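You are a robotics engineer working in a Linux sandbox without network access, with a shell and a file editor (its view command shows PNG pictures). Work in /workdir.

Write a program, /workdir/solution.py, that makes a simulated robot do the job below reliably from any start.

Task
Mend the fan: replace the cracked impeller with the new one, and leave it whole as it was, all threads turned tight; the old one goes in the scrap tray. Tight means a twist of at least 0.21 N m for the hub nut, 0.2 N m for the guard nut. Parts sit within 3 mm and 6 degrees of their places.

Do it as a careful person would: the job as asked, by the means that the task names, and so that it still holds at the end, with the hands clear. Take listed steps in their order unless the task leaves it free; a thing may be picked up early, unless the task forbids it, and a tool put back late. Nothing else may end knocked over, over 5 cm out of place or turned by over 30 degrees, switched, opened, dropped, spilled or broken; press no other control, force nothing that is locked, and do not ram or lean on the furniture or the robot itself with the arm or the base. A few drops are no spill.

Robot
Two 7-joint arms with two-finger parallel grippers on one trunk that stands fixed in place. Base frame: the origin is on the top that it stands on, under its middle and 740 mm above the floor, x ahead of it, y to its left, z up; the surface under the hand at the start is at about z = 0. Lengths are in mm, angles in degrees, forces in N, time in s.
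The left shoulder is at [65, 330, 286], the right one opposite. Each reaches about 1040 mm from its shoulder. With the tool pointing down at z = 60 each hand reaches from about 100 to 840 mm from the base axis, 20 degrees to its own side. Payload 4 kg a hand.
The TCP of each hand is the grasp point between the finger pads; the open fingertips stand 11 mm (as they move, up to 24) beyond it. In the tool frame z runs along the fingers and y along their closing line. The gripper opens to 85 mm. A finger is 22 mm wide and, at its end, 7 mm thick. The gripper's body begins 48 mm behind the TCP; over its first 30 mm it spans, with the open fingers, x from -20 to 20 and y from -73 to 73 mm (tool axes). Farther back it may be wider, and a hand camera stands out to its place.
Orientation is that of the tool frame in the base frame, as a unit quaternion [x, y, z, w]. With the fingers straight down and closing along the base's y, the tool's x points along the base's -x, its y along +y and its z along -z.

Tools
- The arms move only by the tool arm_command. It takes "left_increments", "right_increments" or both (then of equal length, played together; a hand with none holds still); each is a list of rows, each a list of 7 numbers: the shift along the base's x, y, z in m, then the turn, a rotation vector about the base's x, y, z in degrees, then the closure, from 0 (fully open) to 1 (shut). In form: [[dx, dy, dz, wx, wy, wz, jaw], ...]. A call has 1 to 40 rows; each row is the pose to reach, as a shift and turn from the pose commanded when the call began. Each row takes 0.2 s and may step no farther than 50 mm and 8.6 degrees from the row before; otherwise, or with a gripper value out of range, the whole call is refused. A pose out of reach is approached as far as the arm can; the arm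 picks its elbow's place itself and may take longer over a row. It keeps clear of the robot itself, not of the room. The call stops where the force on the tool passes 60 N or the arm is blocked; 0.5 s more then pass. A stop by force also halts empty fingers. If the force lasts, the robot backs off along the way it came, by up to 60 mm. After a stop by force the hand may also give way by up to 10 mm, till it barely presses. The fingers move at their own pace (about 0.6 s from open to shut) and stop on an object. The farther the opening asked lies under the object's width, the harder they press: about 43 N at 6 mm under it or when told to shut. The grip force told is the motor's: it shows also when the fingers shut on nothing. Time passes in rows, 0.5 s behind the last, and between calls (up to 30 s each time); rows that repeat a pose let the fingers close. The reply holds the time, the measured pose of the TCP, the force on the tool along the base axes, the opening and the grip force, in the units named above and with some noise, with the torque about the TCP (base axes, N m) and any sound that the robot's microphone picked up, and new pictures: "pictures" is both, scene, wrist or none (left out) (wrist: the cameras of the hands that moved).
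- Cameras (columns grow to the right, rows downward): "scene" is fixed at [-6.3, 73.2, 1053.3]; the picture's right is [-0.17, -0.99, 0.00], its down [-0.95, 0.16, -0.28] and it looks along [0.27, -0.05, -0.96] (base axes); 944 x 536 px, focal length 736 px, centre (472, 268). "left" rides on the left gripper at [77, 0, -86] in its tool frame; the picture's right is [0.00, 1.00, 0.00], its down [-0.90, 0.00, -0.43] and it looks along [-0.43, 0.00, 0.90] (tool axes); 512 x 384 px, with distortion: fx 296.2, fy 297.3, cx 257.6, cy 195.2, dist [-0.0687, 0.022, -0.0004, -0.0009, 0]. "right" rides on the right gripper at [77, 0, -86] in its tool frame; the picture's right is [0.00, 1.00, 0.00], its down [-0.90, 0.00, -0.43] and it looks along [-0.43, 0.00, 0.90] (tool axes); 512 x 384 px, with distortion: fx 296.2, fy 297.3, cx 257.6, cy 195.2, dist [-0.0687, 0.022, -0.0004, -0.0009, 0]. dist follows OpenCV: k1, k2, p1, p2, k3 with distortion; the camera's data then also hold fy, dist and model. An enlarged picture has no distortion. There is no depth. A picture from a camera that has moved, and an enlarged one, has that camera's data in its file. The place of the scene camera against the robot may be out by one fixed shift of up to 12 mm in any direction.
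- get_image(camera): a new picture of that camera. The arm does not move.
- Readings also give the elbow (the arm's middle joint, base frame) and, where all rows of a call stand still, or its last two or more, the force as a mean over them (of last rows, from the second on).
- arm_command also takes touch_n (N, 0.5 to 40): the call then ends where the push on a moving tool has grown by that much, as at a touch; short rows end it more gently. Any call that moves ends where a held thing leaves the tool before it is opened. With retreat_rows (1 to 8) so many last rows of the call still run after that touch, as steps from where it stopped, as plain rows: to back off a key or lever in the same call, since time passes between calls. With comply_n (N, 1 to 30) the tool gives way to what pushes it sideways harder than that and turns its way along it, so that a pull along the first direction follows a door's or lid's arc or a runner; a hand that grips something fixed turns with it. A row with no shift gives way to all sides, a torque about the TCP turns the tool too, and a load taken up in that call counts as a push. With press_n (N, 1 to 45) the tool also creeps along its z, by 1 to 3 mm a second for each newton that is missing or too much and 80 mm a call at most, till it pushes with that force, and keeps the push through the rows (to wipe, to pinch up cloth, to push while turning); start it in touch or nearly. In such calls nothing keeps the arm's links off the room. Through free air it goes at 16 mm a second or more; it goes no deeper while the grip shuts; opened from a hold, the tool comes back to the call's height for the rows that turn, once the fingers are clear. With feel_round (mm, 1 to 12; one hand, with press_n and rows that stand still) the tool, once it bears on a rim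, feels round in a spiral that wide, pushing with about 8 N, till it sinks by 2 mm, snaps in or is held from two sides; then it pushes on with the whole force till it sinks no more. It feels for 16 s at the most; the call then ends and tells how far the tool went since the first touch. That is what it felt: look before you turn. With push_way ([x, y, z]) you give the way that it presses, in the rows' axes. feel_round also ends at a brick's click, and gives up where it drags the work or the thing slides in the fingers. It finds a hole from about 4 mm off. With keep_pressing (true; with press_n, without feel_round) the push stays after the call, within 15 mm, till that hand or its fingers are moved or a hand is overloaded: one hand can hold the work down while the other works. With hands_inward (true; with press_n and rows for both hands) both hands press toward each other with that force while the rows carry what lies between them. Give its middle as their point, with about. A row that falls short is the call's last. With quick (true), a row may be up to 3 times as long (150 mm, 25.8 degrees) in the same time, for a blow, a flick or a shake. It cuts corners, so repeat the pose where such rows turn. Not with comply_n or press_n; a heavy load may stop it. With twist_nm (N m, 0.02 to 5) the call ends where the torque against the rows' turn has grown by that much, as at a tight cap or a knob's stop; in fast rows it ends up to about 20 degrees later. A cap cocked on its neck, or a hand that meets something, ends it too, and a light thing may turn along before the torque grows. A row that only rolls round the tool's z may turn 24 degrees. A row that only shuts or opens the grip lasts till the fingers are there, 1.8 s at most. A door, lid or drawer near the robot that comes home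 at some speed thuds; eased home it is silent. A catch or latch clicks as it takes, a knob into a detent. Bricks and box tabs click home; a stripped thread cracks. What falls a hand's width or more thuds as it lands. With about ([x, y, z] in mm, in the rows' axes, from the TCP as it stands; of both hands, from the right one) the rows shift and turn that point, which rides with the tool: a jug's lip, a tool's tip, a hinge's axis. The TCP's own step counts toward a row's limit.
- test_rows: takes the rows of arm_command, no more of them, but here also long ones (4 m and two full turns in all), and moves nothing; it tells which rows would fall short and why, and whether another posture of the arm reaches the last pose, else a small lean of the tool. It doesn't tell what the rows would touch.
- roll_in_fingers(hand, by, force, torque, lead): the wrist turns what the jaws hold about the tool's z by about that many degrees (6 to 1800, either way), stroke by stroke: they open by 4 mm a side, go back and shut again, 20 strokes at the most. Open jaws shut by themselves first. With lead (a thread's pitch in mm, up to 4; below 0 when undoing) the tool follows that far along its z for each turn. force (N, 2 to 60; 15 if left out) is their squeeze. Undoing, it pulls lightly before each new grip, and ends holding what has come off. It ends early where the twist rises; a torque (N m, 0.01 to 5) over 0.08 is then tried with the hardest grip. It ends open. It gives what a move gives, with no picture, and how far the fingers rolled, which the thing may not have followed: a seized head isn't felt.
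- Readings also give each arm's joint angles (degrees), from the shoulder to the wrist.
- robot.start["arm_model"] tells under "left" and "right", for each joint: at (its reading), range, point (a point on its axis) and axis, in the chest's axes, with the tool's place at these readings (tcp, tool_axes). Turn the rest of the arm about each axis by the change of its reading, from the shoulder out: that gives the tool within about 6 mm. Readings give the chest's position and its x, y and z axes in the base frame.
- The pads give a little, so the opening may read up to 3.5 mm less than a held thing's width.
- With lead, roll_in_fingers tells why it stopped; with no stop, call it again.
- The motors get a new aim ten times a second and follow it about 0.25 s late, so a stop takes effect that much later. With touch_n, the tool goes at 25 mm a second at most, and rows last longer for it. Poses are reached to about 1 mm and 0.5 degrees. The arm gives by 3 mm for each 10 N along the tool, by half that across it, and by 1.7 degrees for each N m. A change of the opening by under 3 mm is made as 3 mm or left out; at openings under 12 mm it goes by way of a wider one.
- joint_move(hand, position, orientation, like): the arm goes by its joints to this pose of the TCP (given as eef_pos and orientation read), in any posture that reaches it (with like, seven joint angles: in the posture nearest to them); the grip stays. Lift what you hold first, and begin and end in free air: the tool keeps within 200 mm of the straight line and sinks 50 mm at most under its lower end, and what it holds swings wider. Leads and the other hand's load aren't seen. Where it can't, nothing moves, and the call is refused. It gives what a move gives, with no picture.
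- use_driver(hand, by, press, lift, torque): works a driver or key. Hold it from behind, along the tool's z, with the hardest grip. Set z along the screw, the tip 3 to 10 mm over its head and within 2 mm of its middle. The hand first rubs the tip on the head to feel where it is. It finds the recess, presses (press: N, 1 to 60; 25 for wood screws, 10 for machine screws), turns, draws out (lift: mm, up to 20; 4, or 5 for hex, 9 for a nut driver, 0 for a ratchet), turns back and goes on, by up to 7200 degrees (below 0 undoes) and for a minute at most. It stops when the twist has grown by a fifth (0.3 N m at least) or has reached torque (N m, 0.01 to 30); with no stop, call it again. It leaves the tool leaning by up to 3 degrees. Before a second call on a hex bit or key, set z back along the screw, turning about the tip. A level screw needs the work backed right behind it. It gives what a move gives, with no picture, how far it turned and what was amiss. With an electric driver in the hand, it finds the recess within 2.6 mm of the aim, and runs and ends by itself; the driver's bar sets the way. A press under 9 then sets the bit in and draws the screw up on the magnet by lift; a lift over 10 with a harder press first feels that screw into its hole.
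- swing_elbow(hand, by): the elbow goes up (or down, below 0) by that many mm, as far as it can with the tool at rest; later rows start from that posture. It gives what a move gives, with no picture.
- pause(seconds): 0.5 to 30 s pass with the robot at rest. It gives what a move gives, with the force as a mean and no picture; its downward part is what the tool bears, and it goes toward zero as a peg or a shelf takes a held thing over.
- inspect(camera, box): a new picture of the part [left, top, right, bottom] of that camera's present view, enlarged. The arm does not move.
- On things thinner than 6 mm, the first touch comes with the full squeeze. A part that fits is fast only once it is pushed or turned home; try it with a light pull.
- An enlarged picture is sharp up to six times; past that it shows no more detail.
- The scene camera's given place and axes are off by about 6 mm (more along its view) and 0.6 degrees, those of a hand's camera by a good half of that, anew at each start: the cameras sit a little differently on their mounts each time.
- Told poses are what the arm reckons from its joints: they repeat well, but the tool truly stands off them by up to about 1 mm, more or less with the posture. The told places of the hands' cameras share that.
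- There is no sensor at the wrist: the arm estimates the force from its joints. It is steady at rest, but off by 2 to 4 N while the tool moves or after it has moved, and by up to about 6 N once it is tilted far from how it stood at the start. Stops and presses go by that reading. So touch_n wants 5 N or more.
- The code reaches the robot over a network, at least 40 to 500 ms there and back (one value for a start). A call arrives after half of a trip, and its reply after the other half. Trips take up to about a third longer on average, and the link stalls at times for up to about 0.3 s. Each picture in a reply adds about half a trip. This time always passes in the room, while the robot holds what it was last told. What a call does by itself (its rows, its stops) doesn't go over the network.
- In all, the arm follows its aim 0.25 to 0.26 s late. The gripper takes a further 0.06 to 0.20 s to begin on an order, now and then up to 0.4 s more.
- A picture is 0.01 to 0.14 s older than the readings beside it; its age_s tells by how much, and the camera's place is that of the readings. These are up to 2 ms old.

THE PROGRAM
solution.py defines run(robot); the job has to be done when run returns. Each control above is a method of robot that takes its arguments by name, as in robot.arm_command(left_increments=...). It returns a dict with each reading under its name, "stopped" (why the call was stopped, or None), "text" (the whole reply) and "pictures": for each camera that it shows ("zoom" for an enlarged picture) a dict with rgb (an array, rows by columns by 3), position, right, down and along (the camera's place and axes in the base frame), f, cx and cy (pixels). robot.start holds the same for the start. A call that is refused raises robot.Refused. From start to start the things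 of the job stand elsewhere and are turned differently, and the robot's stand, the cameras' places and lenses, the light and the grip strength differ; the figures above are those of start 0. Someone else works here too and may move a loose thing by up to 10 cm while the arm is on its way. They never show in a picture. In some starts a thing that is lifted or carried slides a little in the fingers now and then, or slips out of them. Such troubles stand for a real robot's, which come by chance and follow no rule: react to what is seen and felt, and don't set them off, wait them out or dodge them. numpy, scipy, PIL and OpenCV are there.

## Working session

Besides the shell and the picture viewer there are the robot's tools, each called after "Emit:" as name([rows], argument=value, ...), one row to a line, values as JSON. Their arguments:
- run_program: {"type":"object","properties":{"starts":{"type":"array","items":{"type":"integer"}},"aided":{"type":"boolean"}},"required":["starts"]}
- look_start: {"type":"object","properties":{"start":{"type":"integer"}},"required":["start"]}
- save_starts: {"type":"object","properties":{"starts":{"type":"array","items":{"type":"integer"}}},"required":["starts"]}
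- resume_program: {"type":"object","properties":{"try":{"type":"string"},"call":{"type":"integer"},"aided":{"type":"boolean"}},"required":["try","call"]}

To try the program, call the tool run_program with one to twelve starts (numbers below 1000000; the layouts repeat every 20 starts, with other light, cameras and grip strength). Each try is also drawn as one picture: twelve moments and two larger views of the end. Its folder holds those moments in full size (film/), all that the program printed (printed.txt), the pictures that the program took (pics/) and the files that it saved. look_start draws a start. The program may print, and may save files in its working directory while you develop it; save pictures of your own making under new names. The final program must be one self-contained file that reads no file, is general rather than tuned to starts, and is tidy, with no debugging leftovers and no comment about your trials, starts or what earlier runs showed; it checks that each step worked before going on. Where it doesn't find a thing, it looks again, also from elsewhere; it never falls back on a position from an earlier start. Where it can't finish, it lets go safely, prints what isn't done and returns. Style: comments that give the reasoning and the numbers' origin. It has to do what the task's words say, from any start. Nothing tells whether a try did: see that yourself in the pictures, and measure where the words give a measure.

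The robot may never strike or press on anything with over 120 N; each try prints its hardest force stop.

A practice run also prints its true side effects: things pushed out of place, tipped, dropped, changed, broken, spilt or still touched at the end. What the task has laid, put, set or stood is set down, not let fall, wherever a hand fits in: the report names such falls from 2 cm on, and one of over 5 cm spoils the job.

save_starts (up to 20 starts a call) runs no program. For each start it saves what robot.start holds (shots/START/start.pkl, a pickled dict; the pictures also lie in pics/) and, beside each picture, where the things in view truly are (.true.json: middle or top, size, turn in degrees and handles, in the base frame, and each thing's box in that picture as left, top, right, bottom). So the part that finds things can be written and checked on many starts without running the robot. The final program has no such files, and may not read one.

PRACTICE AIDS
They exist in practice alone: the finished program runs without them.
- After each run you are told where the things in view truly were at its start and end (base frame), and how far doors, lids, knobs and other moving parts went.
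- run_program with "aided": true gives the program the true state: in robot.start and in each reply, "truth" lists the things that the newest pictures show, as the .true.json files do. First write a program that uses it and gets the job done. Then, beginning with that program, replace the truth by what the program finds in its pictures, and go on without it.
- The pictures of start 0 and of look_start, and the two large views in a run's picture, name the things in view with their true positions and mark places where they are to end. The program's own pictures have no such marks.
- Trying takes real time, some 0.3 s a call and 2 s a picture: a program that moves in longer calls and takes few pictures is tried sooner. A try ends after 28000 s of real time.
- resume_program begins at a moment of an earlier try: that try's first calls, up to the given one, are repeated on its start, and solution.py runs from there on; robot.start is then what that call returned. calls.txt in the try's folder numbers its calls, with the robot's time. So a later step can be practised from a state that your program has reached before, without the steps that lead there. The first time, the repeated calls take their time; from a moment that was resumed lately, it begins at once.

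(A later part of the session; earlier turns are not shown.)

```bash
cd /workdir; sed -n 420,860p solution.py
```

```text
        score = local_mean(red, outside <= 2) - local_mean(red, (outside > 2) & (outside <= 25))
        middle, best = patch.peak(cv2.GaussianBlur(score, (0, 0), 1) * (patch.distance(near) < within))
        found.append((best, at(middle, TRAY_FLOOR), turn))
    return max(found, key=lambda item: item[0])


# ---------------------------------------------------------------- finding a part in any pose

def axis_grid(kind, step=15):
    """Evenly spread ways that a part's axis may point; the flat parts can only lean."""
    return np.array([np.cos(np.radians(lean)) * UP + np.sin(np.radians(lean)) * direction(turn)
                     for lean in np.arange(0, 91 if kind.small else 61, step)
                     for turn in np.linspace(0, 360, int(360 / step * np.sin(np.radians(lean))) + 1, endpoint=False)])


def silhouettes(view, kind, anchors, axes, z):
    """What shows of a part in each of these poses, cast along the lines of sight onto the level z.
    A small part's anchor is its middle, a flat part's the middle of its face. The squares of the
    normals are as long as the bits of edge that they stand for."""
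    sight = unit(view.origin - anchors + 1e-3)
    facing = (sight * axes).sum(-1, keepdims=True)
    toward = unit(sight - facing * axes)
    anchors, axes, toward, side, top = (v[:, None] for v in (anchors, axes, toward, np.cross(axes, toward), facing > 0))

    def arc(radius, height, count, extent=360):
        angles = np.radians(extent * ((np.arange(count)[:, None] + 0.5) / count - 0.5))
        return (anchors + height * axes + radius * (np.cos(angles) * toward + np.sin(angles) * side),
                radius * np.radians(extent / count) * (np.cos(angles) * side - np.sin(angles) * toward))

    if kind.small:
        near, radius = np.where(top, 0.5, -0.5) * kind.height, kind.radius + 0.3
        flank = np.linspace(-0.4, 0.4, 5)[:, None] * kind.height * axes
        pieces = [arc(radius, near, 32), arc((BORE + COUNTERSINK) / 2, near, 14), arc(radius, -near, 14, 160)]
        pieces += [(anchors + sign * radius * side + flank, np.repeat(0.2 * kind.height * axes, 5, 1))
                   for sign in (-1, 1)]
    else:
        pieces = [arc(radius, 0, 30) for radius in (np.ravel(GUARD_RADII) if kind is GUARD else (kind.radius, BORE))]
    points, steps = (np.concatenate(half, 1) for half in zip(*pieces))
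    points, ends = (view.at_height(p, z) @ [1, 1j, 0] for p in (points, points + steps))
    lengths = np.abs(ends - points) + 1e-6
    squares = -(ends - points) ** 2 / (lengths * lengths.mean(1, keepdims=True))
    # Let all directions count alike, or circles seen edge on would fit any straight edge.
    common = squares.mean(1, keepdims=True)
    return points, np.sqrt((squares - np.abs(squares) * common) / np.maximum(1 - np.abs(common) ** 2, 0.5))


def soft_edges(view, patch, blur):
    """The edge field, spread by `blur` mm so that a rough pose scores too."""
    field = edge_field(view, patch, floor=0.025)
    sigma = blur / patch.step
    spread = ndimage.gaussian_filter(field.real, sigma) + 1j * ndimage.gaussian_filter(field.imag, sigma)
    return spread * np.hypot(1, 0.5 * sigma)


def guess_places(view, kind, z):
    """Where one picture may show the part, in any pose, with its anchor near height z: (score, place)s."""
    middle = view.at_height(view.origin + view.axes @ [*(view.size / 2 - view.centre) / view.focal, 1], z)
    step = 2.0 if kind is GUARD else 1.2
    patch = Patch(middle, 0.55 * view.size[0] * view.pixel_size(middle), step)
    field = soft_edges(view, patch, 3.0 if kind is GUARD else 0.1)
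    axes = axis_grid(kind)
    score = np.zeros(field.shape)
    for points, normals in zip(*silhouettes(view, kind, middle + 0 * axes, axes, z)):
        score = np.maximum(score, outline_score(field, step, (points - complex(*middle[:2]), normals)))
    score *= has_tint(view, patch, kind)
    guesses = []
    for _ in range(4):
        place, best = patch.peak(score)
        score *= patch.distance(place) > 1.5 * kind.radius
        guesses.append((best, place))
    return guesses


def fit_pose(top, views, kind, guess):
    """The pose, near the line of sight from `top` through `guess`, that fits the better half of the
    views (the part may be hidden in the others): (score, foot, axis)."""
    rng = np.random.default_rng(0)
    step, rise = 1.0 if kind is GUARD else 0.5, kind.height / 2 if kind.small else kind.face
    patch, rim = Patch(guess, kind.radius + 50, step), min(0.9 * kind.span, GUARD.radius)

    def score(poses, fields):
        scores = []
        for view, field in zip(views, fields):
            points, normals = silhouettes(view, kind, poses[:, :3], poses[:, 3:], guess[2])
            under = patch.read(field, np.stack([points.real, points.imag], -1), 0)
            scores.append((under * normals.conj() ** 2).real.mean(1))
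        # No part sinks into the bench, and a flat one doesn't stand on edge.
        lowest = poses[:, 2] - rise * np.abs(poses[:, 5]) - rim * np.hypot(*poses[:, 3:5].T)
        return np.sort(scores, 0)[len(views) // 2:].mean(0) * (lowest > -4) * (kind.small or poses[:, 5] > 0.45)

    # One family of poses for each axis. The best of each is kept and varied; weak families drop out.
    families = np.array([[[*top.at_height(guess, z), *axis] for z in np.arange(5, 135, 4) if abs(z - guess[2]) < 60]
                         for axis in axis_grid(kind)])
    for blur, count in zip(np.array([4, 2, 1, 0.5]) * step, (60, 40, 20, 8)):
        fields = [soft_edges(view, patch, blur) for view in views]
        for _ in range(6):
            scores = score(families.reshape(-1, 6), fields).reshape(families.shape[:2])
            best = families[np.arange(len(scores)), scores.argmax(1)][np.argsort(-scores.max(1))[:count]]
            spread = blur * np.array([0.6, 0.6, 1.2, *[0.9 / kind.radius] * 3]) * np.linspace(0, 1, 20)[:, None]
            families = best[:, None] + spread * rng.normal(size=(len(best), *spread.shape))
            families[..., 3:] = unit(families[..., 3:])
    anchor, axis = best[0, :3], best[0, 3:]
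    return float(scores.max()), anchor - rise * axis, axis


def lacks_hue(view, kind, middle, bench_tint):
    """Whether a thing has under a third of a small part's colour. The plug and the wood's grain can
    have the outline of one that lies on its side."""
    if not kind.small:
        return False
    step = np.median(tints(view, Patch(middle, 7, 0.5)), (1, 2)) - bench_tint
    return step @ kind.hue < np.dot(kind.hue, kind.hue) / 3


def shows_underside(view, part):
    """Whether what is taken for a small part's top shows the ring of a countersink, in a close view."""
    if unit(view.origin - part.face) @ part.axis < 0.5:
        return False
    rays, _ = circle(1)
    across = unit(np.cross(part.axis, view.origin - part.face))
    u, v = (view.at_height(part.face + [across, np.cross(part.axis, across)], part.face[2]) - part.face) @ [1, 1j, 0]
    normals = 1j * (v * rays.real - u * rays.imag)
    ring = COUNTERSINK * (u * rays.real + v * rays.imag), normals / abs(normals)
    patch = Patch(part.face, 14, 0.15)
    # A plain bore's edge runs along 60 % of that ring at the most.
    return outline_score(edge_field(view, patch, floor=0.02), patch.step, ring).max() > 0.76


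# ---------------------------------------------------------------- the arm

# From the arm's model: shoulder to elbow, elbow to wrist, wrist to TCP.
UPPER_ARM, FOREARM, HAND_LENGTH = 420.8, 314.4, 309.5
# The wrist can be 243 to 735 mm from the shoulder; these limits keep the elbow off its ends.
WRIST_RANGE = (268, 715)
WRIST_BEND = 110        # the joint ends at 117 degrees
LEAN_BACK = 10          # the upper arm's limit, as the side wall may be only 230 mm from the shoulder
TILT_RANGE = (-30, 60)  # beyond these the camera or the gripper's body would touch the bench
CAMERA_TILT = 25.5      # the tool's tilt at which its camera looks straight down
HAND_RADIUS = 110       # the camera's corner is the hand's farthest point from the tool's axis
WALL_GAP = 170          # kept from the bench's edges: 60 mm of arm or 110 of hand, and room for drift
OVER_FAN = 170          # a height of the TCP at which the hand clears the fan however it is turned
HIGH = 410              # one from which a move by the joints stays over all tall things
FULL_OPENING = 85.0

# The elbow's and the wrist's place, the wrist's distance from the shoulder, and the seven joints' angles.
Posture = namedtuple("Posture", "elbow wrist length plane upper swivel fold roll bend spin")


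def attitude(yaw, tilt):
    """Fingers down, turned by `yaw`; with a tilt above 0 they lean toward the camera's side."""
    return Rot.from_euler("ZY", [yaw, tilt + 180], degrees=True)


def tip_reach(opening):
    """How far the fingertips stand beyond the TCP. They swing on 57 mm links: 10 mm open, 23.7 shut."""
    return float(np.sqrt(57.15 ** 2 - (opening / 2 - 4.9) ** 2) - 33.2)


def hand_shell(opening):
    """Points all over the hand, in tool axes."""
    tip, gap = tip_reach(opening), opening / 2
    # From the palm's middle along a finger's inner link and pad and back down its outer links.
    profile = np.array([(20, 0, -63), (20, 24, -63), (20, gap + 2, tip - 42), (11, gap, tip - 37),
                        (11, gap, tip), (11, gap + 7, tip), (13, gap + 15, tip - 38), (13, gap + 31, tip - 52),
                        (13, 67, -73), (20, 40, -90)])
    profile = np.linspace(profile[:-1], profile[1:], 5, endpoint=False).reshape(-1, 3)
    fingers = [profile * [x, y, 1] for x, y in product(np.linspace(-1, 1, 5), (-1, 1))]
    body = [radius * direction(angle) + z * UP for angle in range(0, 360, 15)
            for radius, z in [(30, -82), (36, -92), (38, -105), (40, -125)] + [(50, z) for z in range(-150, -360, -25)]]
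    camera = list(product((60, 85, 108), (-24, 0, 24), (-72, -105)))
    return np.vstack([*fingers, body, camera])


class Hand:
    """One arm. Its heading is often given as `twist`, the yaw against the arm's own plane: at 0 the
    camera is on the side away from the arm's base and the last joint in the middle of its range."""

    def __init__(self, robot, side):
        self.robot, self.side, self.reply = robot, side, robot.start
        model = robot.start["arm_model"][side]
        self.shoulder = np.array(robot.start["chest position"]) + at(model["point"][0], model["point"][1][2])
        self.mirror = float(np.sign(model["axis"][0][2]))       # the left arm's joints count the other way
        self.opening = FULL_OPENING
        self.held_width = 0.0
        self.mount = np.zeros(6)
        self.bounds = np.array([[-np.inf] * 2, [np.inf] * 2])   # the least and greatest x and y free of walls
        self.take_readings_as_aim()
        view = View(robot.start["pictures"][side])
        self.camera_place = self.rotation.inv().apply(view.origin - self.position)
        self.camera_axes = self.rotation.inv().as_matrix() @ view.axes
        self.lens = view

    def read(self, name):
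        return self.reply[f"{self.side}_{name}"]

    @property
    def position(self):
        return np.array(self.read("eef_pos"), float)

    @property
    def rotation(self):
        return Rot.from_quat(self.read("orientation"))

    def take_readings_as_aim(self):
        self.aim, self.aim_rotation = self.position, self.rotation
        self.yaw = heading(self.rotation.apply([0, 1, 0])) - 90
        self.tilt = float(np.degrees(np.arcsin(self.rotation.apply([1, 0, 0])[2])))

    # ---- reach

    def yaw_for(self, place, twist):
        return heading(place - self.shoulder) - 180 + twist

    def twist_for(self, place, yaw):
        return wrap(yaw - self.yaw_for(place, 0))

    @property
    def twist(self):
        return self.twist_for(self.aim, self.yaw)

    def posture(self, place, twist, tilt):
        """The arm in a pose, with the elbow straight up."""
        tool = attitude(self.yaw_for(place, twist), tilt)
        reach = place - tool.apply(HAND_LENGTH * UP) - self.shoulder
        length, plane = np.linalg.norm(reach), heading(reach)
        fold = np.arccos(np.clip((length ** 2 - UPPER_ARM ** 2 - FOREARM ** 2) / (2 * UPPER_ARM * FOREARM), -1, 1))
        upper = np.arccos(reach[2] / length) - np.arctan2(FOREARM * np.sin(fold), UPPER_ARM + FOREARM * np.cos(fold))
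        links = Rot.from_euler("ZY", [[np.radians(plane), angle] for angle in (upper, upper + fold)])
        roll, bend, spin = (links[1].inv() * tool).as_euler("ZYZ", degrees=True)
        if abs(roll) > 90:      # the wrist bends both ways
            roll, bend, spin = roll + 180, -bend, spin + 180
        return Posture(self.shoulder + links[0].apply(UPPER_ARM * UP), self.shoulder + reach, length,
                       plane, np.degrees(upper), 0, np.degrees(fold), wrap(-roll), bend, wrap(180 - spin))

    def wall_gap(self, points):
        return np.minimum(points[..., :2] - self.bounds[0], self.bounds[1] - points[..., :2]).min(-1)

    def off_walls(self, place):
        """The nearest place at which the hand can turn without touching a wall."""
        return at(np.clip(place[:2], self.bounds[0] + HAND_RADIUS + 15, self.bounds[1] - HAND_RADIUS - 15), place[2])

    def reaches(self, place, twist=0.0, tilt=0.0):
        """Whether the arm gets to a pose, and from there straight up to over the fan's height. With the
        tool tilted across the arm's plane, the elbow swings out toward the wall if the wrist is nearly
        straight or close to the base."""
        across = abs(tilt * np.sin(np.radians(twist)))
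        return all(WRIST_RANGE[0] + across <= arm.length <= WRIST_RANGE[1] and abs(arm.bend) < WRIST_BEND
                   and (across < 2.5 or arm.bend * np.cos(np.radians(arm.roll)) > 15)
                   and abs(wrap(arm.plane - heading(place - self.shoulder))) < 22
                   and self.wall_gap(arm.elbow) > min(WALL_GAP, self.wall_gap(place))
                   and self.wall_gap(arm.wrist) > min(HAND_RADIUS, self.wall_gap(place) - 1)
                   for arm in (self.posture(at(place, z), twist, tilt) for z in (place[2], OVER_FAN)))

    def least_tilt(self, place, twist, tilt):
        """How far toward upright the tool can be turned in a pose, if that is enough to be worth it."""
        return next((less for less in np.linspace(0, tilt, 13)
                     if abs(tilt - less) > 10 and self.reaches(place, twist, less)), tilt)

    def is_at(self, place, twist, tilt):
        turn = attitude(self.yaw_for(place, twist), tilt) * self.rotation.inv()
        return np.linalg.norm(self.position - place) < 5 and np.degrees(turn.magnitude()) < 3

    # ---- moving

    def play(self, shifts, turns, **options):
        """Send rows. Returns whether they ran to their end."""
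        jaw = 1 - self.opening / FULL_OPENING
        rows = [[float(value) for value in (*(shift / 1000), *turn, jaw)] for shift, turn in zip(shifts, turns)]
        self.reply = self.robot.arm_command(**{f"{self.side}_increments": rows}, **options)
        if self.reply["stopped"]:
            yaw, tilt = self.yaw, self.tilt
            self.take_readings_as_aim()
            if np.linalg.norm(turns[-1]) < 1:
                self.yaw, self.tilt = yaw, tilt
        else:
            self.aim = self.aim + shifts[-1]
            self.aim_rotation = Rot.from_rotvec(turns[-1], degrees=True) * self.aim_rotation
        return self.went_through()

    def went_through(self):
        if self.read("width") < self.held_width - 3:
            self.held_width = 0.0
            raise Mishap("a part has left the fingers")
        if "blocked" in (self.reply["stopped"] or ""):
            raise Mishap("the arm is blocked")
        return not self.reply["stopped"]

    def follow(self, poses, **options):
        """Go through (place, yaw, tilt) poses, a row each. 20 rows a call keep its turn under 180 degrees."""
        for first in range(0, len(poses), 20):
            batch = poses[first:first + 20]
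            turns = [(attitude(*pose[1:]) * self.aim_rotation.inv()).as_rotvec(degrees=True) for pose in batch]
            # After a stop the hand may stand askew by more than one row can turn.
            righting = list(np.linspace(np.zeros(3), turns[0], int(np.linalg.norm(turns[0]) / 8.4) + 2)[1:-1])
            shifts = [np.zeros(3)] * len(righting) + [pose[0] - self.aim for pose in batch]
            if not self.play(shifts, righting + turns, **options):
                return False
            self.yaw, self.tilt = batch[-1][1:]
        return True

    def move(self, place, step=25, **options):
        """Straight to a place, keeping the attitude."""
        count = int(np.linalg.norm(place - self.aim) / step) + 1
        return self.follow([(p, self.yaw, self.tilt) for p in np.linspace(self.aim, place, count + 1)[1:]], **options)

    def glide(self, corners, twist, tilt, **options):
        """Along straight stretches through `corners`, with twist and tilt changing evenly on the way."""
        corners = np.array([self.aim, *corners])
        way = np.cumsum([0, *np.linalg.norm(np.diff(corners, axis=0), axis=1) + 1e-3])
        count = int(way[-1] / 35) + 1
        while True:
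            shares = np.linspace(0, 1, count + 1)
            places = np.column_stack([np.interp(shares * way[-1], way, axis) for axis in corners.T])
            yaws = [self.yaw_for(p, t) for p, t in zip(places, self.twist + shares * (twist - self.twist))]
            tilts = self.tilt + shares * (tilt - self.tilt)
            if np.hypot(wrap(np.diff(yaws)), np.diff(tilts)).max() < 7.5:       # a row may turn 8.6 degrees
                return self.follow(list(zip(places, yaws, tilts))[1:], **options)
            count += 1

    def swing(self, place, twist, tilt):
        """To a pose by the joints, ending with the elbow straight up. That keeps the elbow away from
        the walls, and the same posture gives the same error of the told pose at each visit."""
        yaw = self.yaw_for(place, twist)
        joints = np.array(self.posture(place, twist, tilt)[-7:])
        joints[::2] *= self.mirror
        try:
            self.reply = self.robot.joint_move(hand=self.side, position=place.tolist(), like=joints.tolist(),
                                               orientation=attitude(yaw, tilt).as_quat().tolist())
        except self.robot.Refused:
            return self.glide([place], twist, tilt)
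        self.take_readings_as_aim()
        if not self.reply["stopped"]:
            self.aim, self.aim_rotation, self.yaw, self.tilt = place, attitude(yaw, tilt), yaw, tilt
        return self.went_through()

    def lean(self, tilt):
        """Tilt the tool where it is. Rows would swing the elbow out by up to 200 mm, so this goes by the
        joints, in steps short enough for the tool to keep its place."""
        for between in np.linspace(self.tilt, tilt, int(np.ceil(abs(tilt - self.tilt) / 15)) + 1)[1:]:
            self.swing(self.aim, self.twist, between)

    def lift(self, z):
        """Straight up to z, unless the hand is higher, and then away from the walls."""
        if self.aim[2] < z - 1:
            self.move(at(self.aim, z))
            if self.position[2] < z - 15:
                raise Mishap("the hand doesn't rise")
        if apart(self.off_walls(self.aim), self.aim) > 1:
            self.glide([self.off_walls(self.aim)], self.twist, self.tilt)

    def rise(self):
        """Up over all things, setting the tool upright on the way so that the wrist stays in its range."""
        if self.aim[2] < HIGH - 10:
            self.lift(OVER_FAN)
            self.lean(self.least_tilt(self.aim, self.twist, self.tilt))
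            self.move(at(self.aim, HIGH))

    def settle(self, place):
        """Go to a place close by and work off what is left, as poses are reached only to about 1 mm."""
        for _ in range(3):
            self.aim, self.aim_rotation = self.position, self.rotation
            self.move(place)
            if np.linalg.norm(self.position - place) < 0.5:
                break

    def lower(self, z, force=6):
        """Straight down to z or until something bears the tool. Returns the height reached."""
        goal = at(self.aim, z)
        for _ in range(6):
            if self.move(goal, step=4, touch_n=force):
                break
            # The force is only an estimate, so a touch counts when 2 mm more of aim (7 N) move nothing.
            touched = self.position[2]
            self.move(at(goal, touched - 2))
            if touched - self.position[2] < 0.8:
                touched = self.position[2]
                self.move(at(goal, touched - 0.5))
                return touched
        return self.position[2]

    def roll(self, angle, rise=0.0, about=(0, 0, 0), **options):
        """Turn about the upright through a point in tool axes. The last joint makes 14 degrees a row;
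        more would swing the elbow."""
        shares = np.linspace(0, 1, int(abs(angle) / 14) + 2)[1:, None]
        tilt, turns, arm = self.tilt, shares * angle * UP, self.aim_rotation.apply(about)
        done = self.play(shares * rise * UP + arm - Rot.from_rotvec(turns, degrees=True).apply(arm), turns, **options)
        self.yaw, self.tilt = self.yaw + angle * done, tilt
        return done

    def set_opening(self, opening):
        self.opening, self.held_width = float(opening), 0.0
        self.play([np.zeros(3)], [np.zeros(3)])

    def shut_on(self, width):
        """Returns whether the fingers hold something that wide. Knurls and the pads' give take off
        3 mm at most, and a nut that sits askew is up to 5 mm wider."""
        self.set_opening(0)
        if -3 < self.read("width") - width < 5:
            self.held_width = min(self.read("width"), width)
        return bool(self.held_width)

    # ---- looking

    def look(self):
        return View(self.robot.get_image(camera=self.side)["pictures"][self.side], self.mount)

    def enlarge(self, *box):
        reply = self.robot.inspect(camera=self.side, box=[int(edge) for edge in box])
        return View(reply["pictures"]["zoom"], self.mount)

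    def look_closely(self, point, half):
        """An enlarged picture of what lies within `half` mm of a point."""
        q = (self.rotation.inv().apply(point - self.position) - self.camera_place) @ self.camera_axes
        middle = q[:2] / q[2] * self.lens.focal + self.lens.centre
        size = np.minimum(half / q[2] * self.lens.focal * [4 / 3, 1], self.lens.size / 2 - 1)
        middle = np.clip(middle, size, self.lens.size - 1 - size)
        return self.enlarge(*(middle - size), *(middle + size))

    def look_in_tiles(self):
        """The whole view as nine enlarged pictures that overlap by more than a small part's size."""
        size = 0.39 * self.lens.size
        corners = product(*np.linspace(0, self.lens.size - 1 - size, 3).T)
        return [self.enlarge(*corner, *(corner + size)) for corner in corners]


# ---------------------------------------------------------------- the bench

TALL = 280      # whatever is neither bare bench nor a known thing counts as tall as the standing leaflet


class Bench:
    """What stands round the fan: where parts can be laid down, and where the hand can pass."""

    def __init__(self, studs, hand):
        self.studs, self.hand = studs, hand
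        self.fan, self.fan_turn = at(np.mean(studs, 0), 0), heading(studs[1] - studs[0])
        plug = PLUG[0] * direction(self.fan_turn) + PLUG[1] * direction(self.fan_turn + 90)
        self.plug = self.fan + np.sign(plug[0]) * plug
        self.patch = Patch(self.fan, 700, 5.0)
        self.bare = np.zeros(self.patch.points.shape[:2], bool)
        self.tray, self.tray_turn = None, 0.0
```

```bash
cd /workdir; sed -n 860,1300p solution.py
```

```text
        self.tray, self.tray_turn = None, 0.0
        self.parts = []
        self.taken = []         # spots where laying a part down has failed
        self.room = self.tint = None

    def note_bare(self, view):
        """Mark what has the bench's colour, which is the commonest one round the fan."""
        patch = self.patch
        px = view.project(patch.points)
        # The open fingers fill the picture's lower corners.
        seen = view.sees(patch.points, 3) & ((px[..., 1] < 235) | (np.abs(px[..., 0] - view.centre[0]) < 90))
        red, yellow = tints(view, patch)
        sample = seen & (patch.distance(self.fan) < 500) & (yellow > 0.1)
        if sample.any():
            usual = self.tint = np.median([red[sample], yellow[sample]], 1)
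            self.bare |= seen & (np.abs(red - usual[0]) < 0.2) & (yellow > 0.4 * usual[1]) & (yellow < usual[1] + 0.35)

    def close_survey(self):
        """`room` is each cell's distance from the nearest unknown thing. Fringes of known things, the
        fan's cable and specks under 20 mm (grain, stains) don't count."""
        points = self.patch.points
        unknown = (~self.bare & (self.gap(points) > 15)
                   & (outside_box(points, self.fan, self.fan_turn, *PLATE_HALF) > 40))
        unknown = ndimage.binary_opening(unknown | ndimage.binary_closing(unknown, iterations=2), np.ones((4, 4)))
        self.room = ndimage.distance_transform_edt(~unknown) * self.patch.step
        # Walls may stand right at the bench's back and sides.
        inner = points[self.room > 100][:, :2]
        self.hand.bounds = np.array([(-np.inf, inner[:, 1].min() - 100), inner.max(0) + 100])

    def solids(self, points, without=None, from_inside=False):
        """Each known thing as upright blocks on the bench: the points' level distance from it, and its
        top. The shroud's thin wall counts as solid on its far side, so that no point gets through it."""
        radius = apart(points, self.fan)
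        if from_inside:
            yield SHROUD_RADII[0] - radius, GUARD_Z
            yield radius - MOTOR_RADIUS, MOTOR_TOP
            yield radius - 5, SHAFT_TIP
            yield outside_box(points, self.fan, self.fan_turn, PLATE_HALF[0], 12), PLATE_Z      # the motor's strut
        else:
            yield radius - SHROUD_RADII[1], GUARD_Z
            yield outside_box(points, self.fan, self.fan_turn, *PLATE_HALF), PLATE_Z
            yield outside_box(points, self.fan, self.fan_turn, 137, 13), 5                      # the screw tabs
            yield apart(points, self.plug) - 14, 12
        for stud in self.studs:
            yield apart(points, stud) - 10, STUD_TIP
        tray = outside_box(points, self.tray, self.tray_turn, TRAY_HALF, TRAY_HALF)
        yield tray, TRAY_FLOOR
        yield np.abs(tray + 2) - 3, TRAY_RIM
        for spot in self.taken:
            yield apart(points, spot) - 15, 0
        for part in self.parts:
            if part is not without and part.state not in (State.ASTRAY, State.BURIED):
                kind, distance = part.kind, apart(points, part.middle)
                base = part.middle[2] - kind.height / 2 + kind.span * np.hypot(*part.axis[:2])
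                yield distance - kind.width / 2, base + kind.height
                yield distance - min(kind.span, GUARD.radius), base + kind.tips - 2
                yield outside_box(points, part.middle, part.turn, kind.span, 14), base + kind.tips - 2

    def gap(self, points, without=None):
        """The level distance from the nearest known thing."""
        return np.min([distance for distance, _ in self.solids(points, without)], 0)

    def highest_along(self, way, radius, without):
        points = np.column_stack([way, np.zeros(len(way))])
        return max([top for distance, top in self.solids(points, without) if distance.min() < radius], default=0)

    def crowding(self, part, shell, place, rotation):
        """A cost of the hand's pose at a part: small where it lacks a margin, which grows from 1 mm at
        the fingertips to 12 mm at the body, and large where it would touch something."""
        points = place + rotation.apply(shell)
        blocks = [*self.solids(points, part, apart(place, self.fan) < SHROUD_RADII[0]),
                  (self.hand.wall_gap(points), np.inf),
                  # The map overstates unknown things by the bench that they hide, so it only warns.
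                  (0.3 * self.patch.read(self.room, points, 0), TALL)]
        clear = np.min([np.maximum(distance, points[:, 2] - top) for distance, top in blocks], 0)
        lack = np.maximum(np.clip((shell[:, 2].max() - shell[:, 2]) / 8, 1, 12) - clear, 0)
        return 3 * lack.max() + 100 * lack.mean() + 100 * max(-clear.min(), 0)

    def free_spots(self, part, near):
        """Places where the part can be laid down, the roomy and close ones first."""
        points = self.patch.points[::4, ::4].reshape(-1, 3)
        reach, room = apart(points, self.hand.shoulder), self.patch.read(self.room, points, 0)
        need = part.kind.span + 10
        # The open fingers want 45 mm beside low things, the gripper's body 80 mm beside tall ones.
        margins = [distance - max(need, 45 if top < 50 else 80) for distance, top in self.solids(points, part)]
        margins += [room - max(need + 5, HAND_RADIUS), reach - WRIST_RANGE[0] - 10, WRIST_RANGE[1] - 50 - reach]
        spare = np.min(margins, 0)
        cost = apart(points, near) + 6 * np.maximum(25 - spare, 0) + 1000 * (spare < 0)
        # Someone may push the part by 100 mm, and the hand should get at it then too.
        cost += 2 * np.maximum(100 + HAND_RADIUS - room, 0)
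        free = np.minimum(room, self.gap(points, part))
        # Few places take a large part, so don't use them up.
        for span in (GUARD.span, OLD_IMPELLER.span):
            large = points[(free > span + 10) & (reach > WRIST_RANGE[0]) & (reach < WRIST_RANGE[1])]
            cost += 500 * (apart(points[:, None], large) < span + need).sum(1) / max(len(large), 1)
        possible = (free > need) & (reach < WRIST_RANGE[1] + 200)      # a tilted tool reaches that much farther
        return [points[index] for index in np.argsort(cost) if possible[index]]

    def route(self, start, end, radius):
        """The shortest way with one corner that keeps `radius` from unknown things and stays out of
        the ring round the arm's base, or as much of both as its two ends allow."""
        corners = np.vstack([[(start + end) / 2], self.patch.points[::4, ::4].reshape(-1, 3)])[:, None, :2]
        shares = np.linspace(0, 1, 20)[:, None]
        ways = np.concatenate([start[:2] + shares * (corners - start[:2]), corners + shares * (end[:2] - corners)], 1)
        cost = np.linalg.norm(np.diff(ways, axis=1), axis=-1).sum(1)
        for lack in (radius - self.patch.read(self.room, ways, 0),
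                     WRIST_RANGE[0] - np.linalg.norm(ways - self.hand.shoulder[:2], axis=-1)):
            cost += 30 * np.maximum(lack.max(1) - max(0, lack[0, 0], lack[0, -1]), 0)
        return ways[np.argmin(np.round(cost))]


# ---------------------------------------------------------------- choosing a grip

PLAY = 14       # the fingers go round a part this much wider than it
# The leans at which a small part may be let go. From up to 58 degrees a nut tips back onto its foot.
RESTS = (0, -30, 30, -90, 90, 180)

# place, yaw, tilt: the hand's pose; width: what it will hold; end_tilt: its tilt to set the part down.
Grip = namedtuple("Grip", "place yaw tilt width end_tilt")


def grip_place(part, rotation, shift=0.0):
    """The TCP's place with the part `shift` mm off the pads' middle, and how far the fingertips then
    pass the middle of what they hold. That is as far as the lower corner of the 22 mm wide tips allows."""
    kind = part.kind
    across, _, along = rotation.as_matrix().T
    if kind.small:
        middle, normal = part.middle, UP
        room = kind.height / 2 * abs(part.axis[2]) + kind.radius * np.hypot(*part.axis[:2]) - kind.tips
    else:
        room, normal = (kind.height - kind.tips) / 2, part.axis
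        middle = part.foot + (kind.height - room) * normal
    depth = min((room - 11 * abs(across @ normal) - shift * across @ normal) / max(-along @ normal, 0.3), 6)
    return middle - shift * across + (depth - tip_reach(kind.width)) * along, depth


def grips_for(part, hand):
    """All ways to take a part, each with a cost. The closing line is always level. Tilting the hand
    about it stands up a part that leans or lies on its side, or lays one that is upside down on its
    side, so the largest cost is for the quarter turns that are still to be made afterwards."""
    kind = part.kind
    tilts = [0.0] if kind.tight and part.on_pin else np.arange(TILT_RANGE[0], TILT_RANGE[1] + 1, 2.5)
    for twist, tilt in product(range(-170, 171, 10), tilts):
        yaw = hand.yaw_for(part.foot, twist)
        lean = np.degrees(np.arctan2(part.axis @ direction(yaw), part.axis[2]))
        skew = np.degrees(np.arcsin(min(abs(part.axis @ direction(yaw + 90)), 1)))      # the jaws pull this straight
        if kind.small and skew > 60:
            width, skew, ends = kind.height, 90 - skew, [(90, 0.0)]
        else:
            width, ends = kind.width, [(rest, tilt + wrap(rest - lean)) for rest in (RESTS if kind.small else [0])]
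        ends = [(round(abs(rest) / 90), end) for rest, end in ends if TILT_RANGE[0] - 2 < end < TILT_RANGE[1] + 2]
        if skew > 30 or not ends:
            continue
        quarters, end_tilt = min(ends, key=lambda end: (end[0], max(abs(end[1]), 30)))
        cost = (300 * quarters + 3 * skew + 40 * (tilt != 0) + 0.02 * (tilt ** 2 + end_tilt ** 2)
                + 0.05 * abs(twist) + max(abs(twist) - 120, 0)
                + 200 * sum(abs(wrap(yaw - missed)) < 15 for missed in part.missed))
        if kind is GUARD:       # with the closing line along the lugs, the camera sees them both
            cost += 0.3 * abs(wrap(yaw + 90 - part.turn, 180))
        rotation = attitude(yaw, tilt)
        for shift in (0,) if len(tilts) == 1 else (0, -6, 6):
            place, depth = grip_place(part, rotation, shift)
            yield cost + abs(shift) - 4 * depth - 20 * min(depth, 0), Grip(place, yaw, tilt, width, end_tilt)


def choose_grip(part, hand, bench, goal=None):
    """The grip of least cost that is in reach, clear of other things and, if possible, reaches the goal."""
    best, least = None, np.inf
    shells = {width: hand_shell(width + PLAY) for width in (part.kind.width, part.kind.height)}
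    for cost, grip in sorted(grips_for(part, hand), key=lambda option: option[0]):
        if cost >= least:
            break
        if hand.reaches(grip.place, hand.twist_for(grip.place, grip.yaw), grip.tilt):
            cost += bench.crowding(part, shells[grip.width], grip.place, attitude(grip.yaw, grip.tilt))
            cost += 0 if goal is None or hand.reaches(goal, 0, grip.end_tilt) else 150
            if cost < least:
                best, least = grip, cost
    if best is None:
        raise Stuck(f"no grip reaches the {part.name} and can set it upright")
    return best


class Hold:
    """How a part sits in the fingers."""

    def __init__(self, part, hand, grip):
        self.part, self.hand, self.grip = part, hand, grip
        # The jaws have pulled the part into their middle and square to the pads.
        to_tool = attitude(hand.yaw, hand.tilt).inv()
        self.axis = unit(to_tool.apply(part.axis) * ([1, 0, 1] if grip.width == part.kind.width else [0, 1, 0]))
        self.foot = to_tool.apply(part.middle - hand.position) * [1, 0, 1] - part.kind.height / 2 * self.axis
        self.turn = part.turn - hand.yaw

    def carry(self):
        """Bring the part's pose up to date with the hand's, and return its foot."""
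        part, hand = self.part, self.hand
        part.foot = hand.position + hand.rotation.apply(self.foot)
        part.axis, part.turn = attitude(hand.yaw, hand.tilt).apply(self.axis), hand.yaw + self.turn
        return part.foot

    def note(self):
        """The part's place is known better than the hold: take it over."""
        part, hand = self.part, self.hand
        self.foot, self.turn = hand.rotation.inv().apply(part.foot - hand.position), part.turn - hand.yaw

    def hand_pose(self, spot, yaw):
        """The TCP's place at which the part rests on a spot, and the part's axis there."""
        kind, rotation = self.part.kind, attitude(yaw, self.grip.end_tilt)
        axis = rotation.apply(self.axis)
        middle = spot + (kind.height * abs(axis[2]) + kind.width * np.hypot(*axis[:2])) / 2 * UP
        return middle - rotation.apply(self.foot) - kind.height / 2 * axis, axis

    def best_yaw(self, bench, spot, yaws=None):
        """The hand's yaw for bringing the part down on a spot, or None if none has room and reach."""
        hand, shell, tilt = self.hand, hand_shell(self.grip.width + PLAY), self.grip.end_tilt
        best, least = None, 45
        for yaw in hand.yaw_for(spot, np.arange(-120, 121, 20)) if yaws is None else yaws:
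            place, _ = self.hand_pose(spot, yaw)
            twist = hand.twist_for(place, yaw)
            if abs(twist) < 130 and hand.reaches(place, twist, tilt):
                cost = 0.05 * abs(twist) + bench.crowding(self.part, shell, place, attitude(yaw, tilt))
                if cost < least:
                    best, least = yaw, cost
        return best


# ---------------------------------------------------------------- the job

HOVER = 55          # from this far over a grip, the fingers hide nothing of the part
STROKE = 150        # the wrist turns a nut this far to each side of twist 0; the last joint ends at 175
STEP_LIMIT = 70     # the plain job takes 12 steps, and a mishap adds up to 6


class Job:
    def __init__(self, robot):
        self.robot = robot
        self.hands = [Hand(robot, side) for side in ("right", "left")]
        self.hand = self.bench = self.hold = self.old = self.new = None
        self.parts = []
        self.blades = 0.0       # the heading of the old impeller's blades in the fan

    # ---- survey

    def scene(self):
        return View(self.robot.get_image(camera="scene")["pictures"]["scene"])

    def park(self, hand):
        """High up beside the arm's own base, on its outer side."""
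        hand.rise()
        if not hand.swing(at(hand.shoulder + 320 * direction(-70 * hand.mirror), HIGH + 30), 120 * hand.mirror, 0):
            raise Stuck(f"the {hand.side} arm can't stand aside")

    def look_down(self, xy, toward=None, picture=True):
        """A picture straight down on a place, or as near to it as the arm gets, its top `toward` a heading."""
        hand = self.hand
        yaw = hand.yaw_for(xy, 0) if toward is None else toward + 180
        place = at(xy, HIGH) - at(attitude(yaw, CAMERA_TILT).apply(hand.camera_place), 0)
        low, high = (hand.shoulder[0] + 100, hand.bounds[0, 1] + WALL_GAP), hand.bounds[1] - WALL_GAP
        # Give way in small steps till the pose is within the joints' ranges and clear of the walls.
        most = 135
        for _ in range(60):
            place[:2] = np.clip(place[:2], low, high)
            twist = float(np.clip(hand.twist_for(place, yaw), -most, most))
            arm, outward = hand.posture(place, twist, CAMERA_TILT), direction(heading(place - hand.shoulder))
            place += hand.off_walls(arm.wrist) - arm.wrist
            if arm.upper < -LEAN_BACK or apart(place, hand.shoulder) < WRIST_RANGE[0]:
                place += 10 * outward
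            elif arm.bend > WRIST_BEND and abs(twist) > 60:
                most = 0.95 * abs(twist)
            elif arm.length > WRIST_RANGE[1]:
                place -= 20 * outward
        hand.rise()
        if hand.opening < FULL_OPENING:
            hand.set_opening(FULL_OPENING)
        hand.swing(place, twist, CAMERA_TILT)
        return hand.look() if picture else None

    def find_fan(self):
        """The guard's first, rough fit: in the start's pictures, else from above, by each hand in turn."""
        middle = np.array([350.0, 0.0, GUARD_Z + GUARD.face])

        def views():
            for camera in ("scene", "right", "left"):
                yield View(self.robot.start["pictures"][camera])
            for self.hand in self.hands:
                for angle in (45, 0):
                    yield self.look_down(self.hand.shoulder + 380 * direction(angle * self.hand.mirror), 0)
                    yield self.scene()

        for view in views():
            for fit in find_guard(view, middle, 850):
                return fit
        raise Stuck("the fan isn't to be seen")

    def measure_studs(self, guard):
        """Find the studs to a fraction of a millimetre. The camera sits some mm off its told place; as
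        the hand turns, that error turns with it while the nuts stay, so both come out of one fit."""
        hand, top = self.hand, GUARD_NUT_Z + GUARD_NUT.face
        nuts = np.array([at(guard.middle + side * STUD_RADIUS * direction(guard.turn), top) for side in (-1, 1)])
        sightings = []

        def misfit(values):
            """In units of what is to be expected: 0.2 mm a sighting; 4 mm and 0.35 degrees for the mount."""
            errors = [values[:3] / 4, values[3:6] / 0.35]
            for picture, pixel, index in sightings:
                view, point = View(picture, values[:6]), at(values[6 + 2 * index:], top)
                errors.append((view.project(point) - pixel) * view.pixel_size(point) / 0.2)
            return np.concatenate(errors)

        def sight(index):
            view = hand.look_closely(nuts[index], 36)
            for fit in find_round(view, GUARD_NUT, nuts[index], 24)[:1]:
                nuts[index] = (nuts[index] + fit.middle) / 2
                sightings.append((view.picture, view.project(fit.middle), index))

        # From over the middle both nuts show at once, which tells how the camera is turned.
        hand.glide([at(guard.middle, HIGH)], wrap(hand.twist_for(guard.middle, guard.turn - 90), 180), 0)
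        hand.move(at(guard.middle, 225))
        sight(0)
        sight(1)
        for index, twists in ((1, (-100, 0, 100)), (0, (100, 0, -100))):
            hand.glide([at(nuts[index], 180)], twists[0], 0)
            for twist in twists:
                hand.roll(twist - hand.twist)
                sight(index)
        if min(sum(index == i for *_, index in sightings) for i in (0, 1)) < 2:
            raise Stuck("the guard's nuts aren't to be seen")
        values = least_squares(misfit, [0] * 6 + [*nuts[:, :2].flat], loss="soft_l1", f_scale=2).x
        hand.mount = values[:6]
        return [at(values[6:], GUARD_NUT_Z), at(values[8:], GUARD_NUT_Z)]

    def survey(self):
        """Find the fan, the tray, the new impeller and the bare bench between them."""
        guard = self.find_fan()
        ends = [at(guard.middle + side * STUD_RADIUS * direction(guard.turn), 130) for side in (-1, 1)]
        able = [hand for hand in self.hands if all(hand.reaches(p) for p in (*ends, at(guard.middle, 80)))]
        if not able:
            raise Stuck("neither arm reaches all of the fan")
        self.hand = able[0]
        self.park(next(hand for hand in self.hands if hand is not self.hand))
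        guard = (find_guard(self.look_down(guard.middle), guard.middle, 60) or [guard])[0]
        bench = self.bench = Bench(self.measure_studs(guard), self.hand)

        # The tray and the new impeller lie to the fan's two sides. Each view shows 350 mm toward its top.
        views = [self.look_down(bench.fan + [30, side, 0], toward)
                 for side, toward in ((-300, -90), (90, -90), (180, 90))]
        for view in views:
            bench.note_bare(view)
        scenes = [self.scene(), View(self.robot.start["pictures"]["scene"])]

        def first_place(name, spot, full):
            """The hand's camera is the more exact one; failing that, half of the thing is enough."""
            for some, share in ((views, 0.8), (views + scenes, 0.45)):
                score, *place = max((spot(view, bench.fan, 550) for view in some), key=lambda item: item[0])
                if score > share * full:
                    return place
            raise Stuck(f"the {name} isn't to be seen")

        foot, = first_place("new impeller", spot_new_impeller, 0.6)     # the blades cover 60 % of their disc
        bench.tray, bench.tray_turn = first_place("scrap tray", spot_tray, 1.0)

        # From the top of the stack down.
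        self.parts = bench.parts = [
            *[Part("guard nut", GUARD_NUT, stud, STUD_TIP) for stud in bench.studs],
            Part("guard", GUARD, at(bench.fan, GUARD_Z), STUD_TIP, bench.fan_turn),
            Part("hub nut", HUB_NUT, at(bench.fan, HUB_NUT_Z), SHAFT_TIP),
            Part("collar", COLLAR, at(bench.fan, COLLAR_Z), SHAFT_TIP),
            Part("cracked impeller", OLD_IMPELLER, at(bench.fan, IMPELLER_Z), SHAFT_TIP),
            Part("new impeller", NEW_IMPELLER, at(bench.fan, IMPELLER_Z), SHAFT_TIP)]
        self.old, self.new = self.parts[-2:]
        self.new.foot, self.new.state = foot, State.LAID
        bench.close_survey()

    # ---- keeping track of things

    def close_view(self, part, within):
        hand, kind = self.hand, part.kind
        return hand.look() if kind is GUARD else hand.look_closely(part.face, kind.width / 2 + within + 4)

    def sight(self, part, within, view=None):
        """Look for an upright part close to where it should be, and note its place. Returns whether it is there."""
        view, kind = view or self.close_view(part, within), part.kind
        for fit in find(view, kind, part.face, within)[:1]:
            face = fit.middle
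            # Its size tells its distance, but only to 1 %. The camera looks aslant, so a part that
            # truly is at another height also appears shifted.
            if abs(fit.scale - 1) > 0.012 and apart(face, part.face) > 1:
                face = view.origin + (face - view.origin) / fit.scale
            part.foot = face - kind.face * UP
            if kind is GUARD:
                part.turn += wrap(fit.turn - part.turn, 180)
            return True
        return False

    def likely_places(self, part, near, toward):
        """The three places that look most like the part from above, within 450 mm of `near`."""
        hand, bench, kind = self.hand, self.bench, part.kind
        top = self.look_down(near, toward)
        views = [top] if kind is GUARD else hand.look_in_tiles()
        # It may lie on the bench, on the impeller or on top of the fan.
        guesses = [(score - apart(place, near) / 2500 - lacks_hue(view, kind, place, bench.tint) / 4, place)
                   for view, z in product(views, (12, 62, 108)) for score, place in guess_places(view, kind, z)
                   if score > 0.5 and apart(place, near) < 450 and hand.wall_gap(place) > 0]
        # The other guard nut is like this one, and the plug is like one that lies on its side.
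        passed = [other.middle for other in self.parts if other.kind is kind and other is not part]
        passed += [bench.plug] if kind is GUARD_NUT else []
        places = []
        for _, place in sorted(guesses, key=lambda guess: -guess[0]):
            if all(apart(top.at_height(place, other[2]), other) > 15 for other in passed + places):
                places.append(place)
        return top, places[:3]

    def locate(self, part, top, place, toward):
        """Look at a likely place from above and from four sides: (score, foot, axis). The camera keeps
        its attitude, so that the error of its axes is the same in all views and doesn't upset the height."""
        hand, kind = self.hand, part.kind
        # Facing outward gives the most reach, but close to the base the fingers would be in the way.
        if toward is None or apart(place, hand.shoulder) > WRIST_RANGE[0]:
            toward = heading(place - hand.shoulder)
        views = []
        for shift in [np.zeros(3)] + [140 * direction(toward + angle) for angle in (0, 90, 180, 270)]:
            self.look_down((views[0].origin if views else place) + shift, toward, picture=False)
            view = hand.look_closely(place, kind.radius + 45)
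            if all(apart(view.origin, other.origin) > 40 for other in views):   # walls and reach may bar a side
                views.append(view)
        score, foot, axis = fit_pose(top, views, kind, place)
        # Shade or something in the way may hide its colour, but two of the views have to show it.
        if sum(not lacks_hue(view, kind, foot + kind.height / 2 * axis, self.bench.tint) for view in views) < 2:
            score = 0
        return score, foot, axis

    def search(self, part):
        """Find a part that isn't where it was, however it lies."""
        bench, kind = self.bench, part.kind
        covered = kind in (HUB_NUT, COLLAR) and State.FITTED in (self.old.state, self.new.state)
        looks = [(part.foot, None), (bench.fan, None)]
        if not covered or apart(part.foot, bench.fan) > 150:
            # Each faces another way, so that the fingers hide something else. A nut may roll right across the bench.
            looks += [(part.foot + far * direction(toward), toward)
                      for far, toward in product((180, 450), (-135, 135, -45, 45))]
        best = (0, None, None)
```

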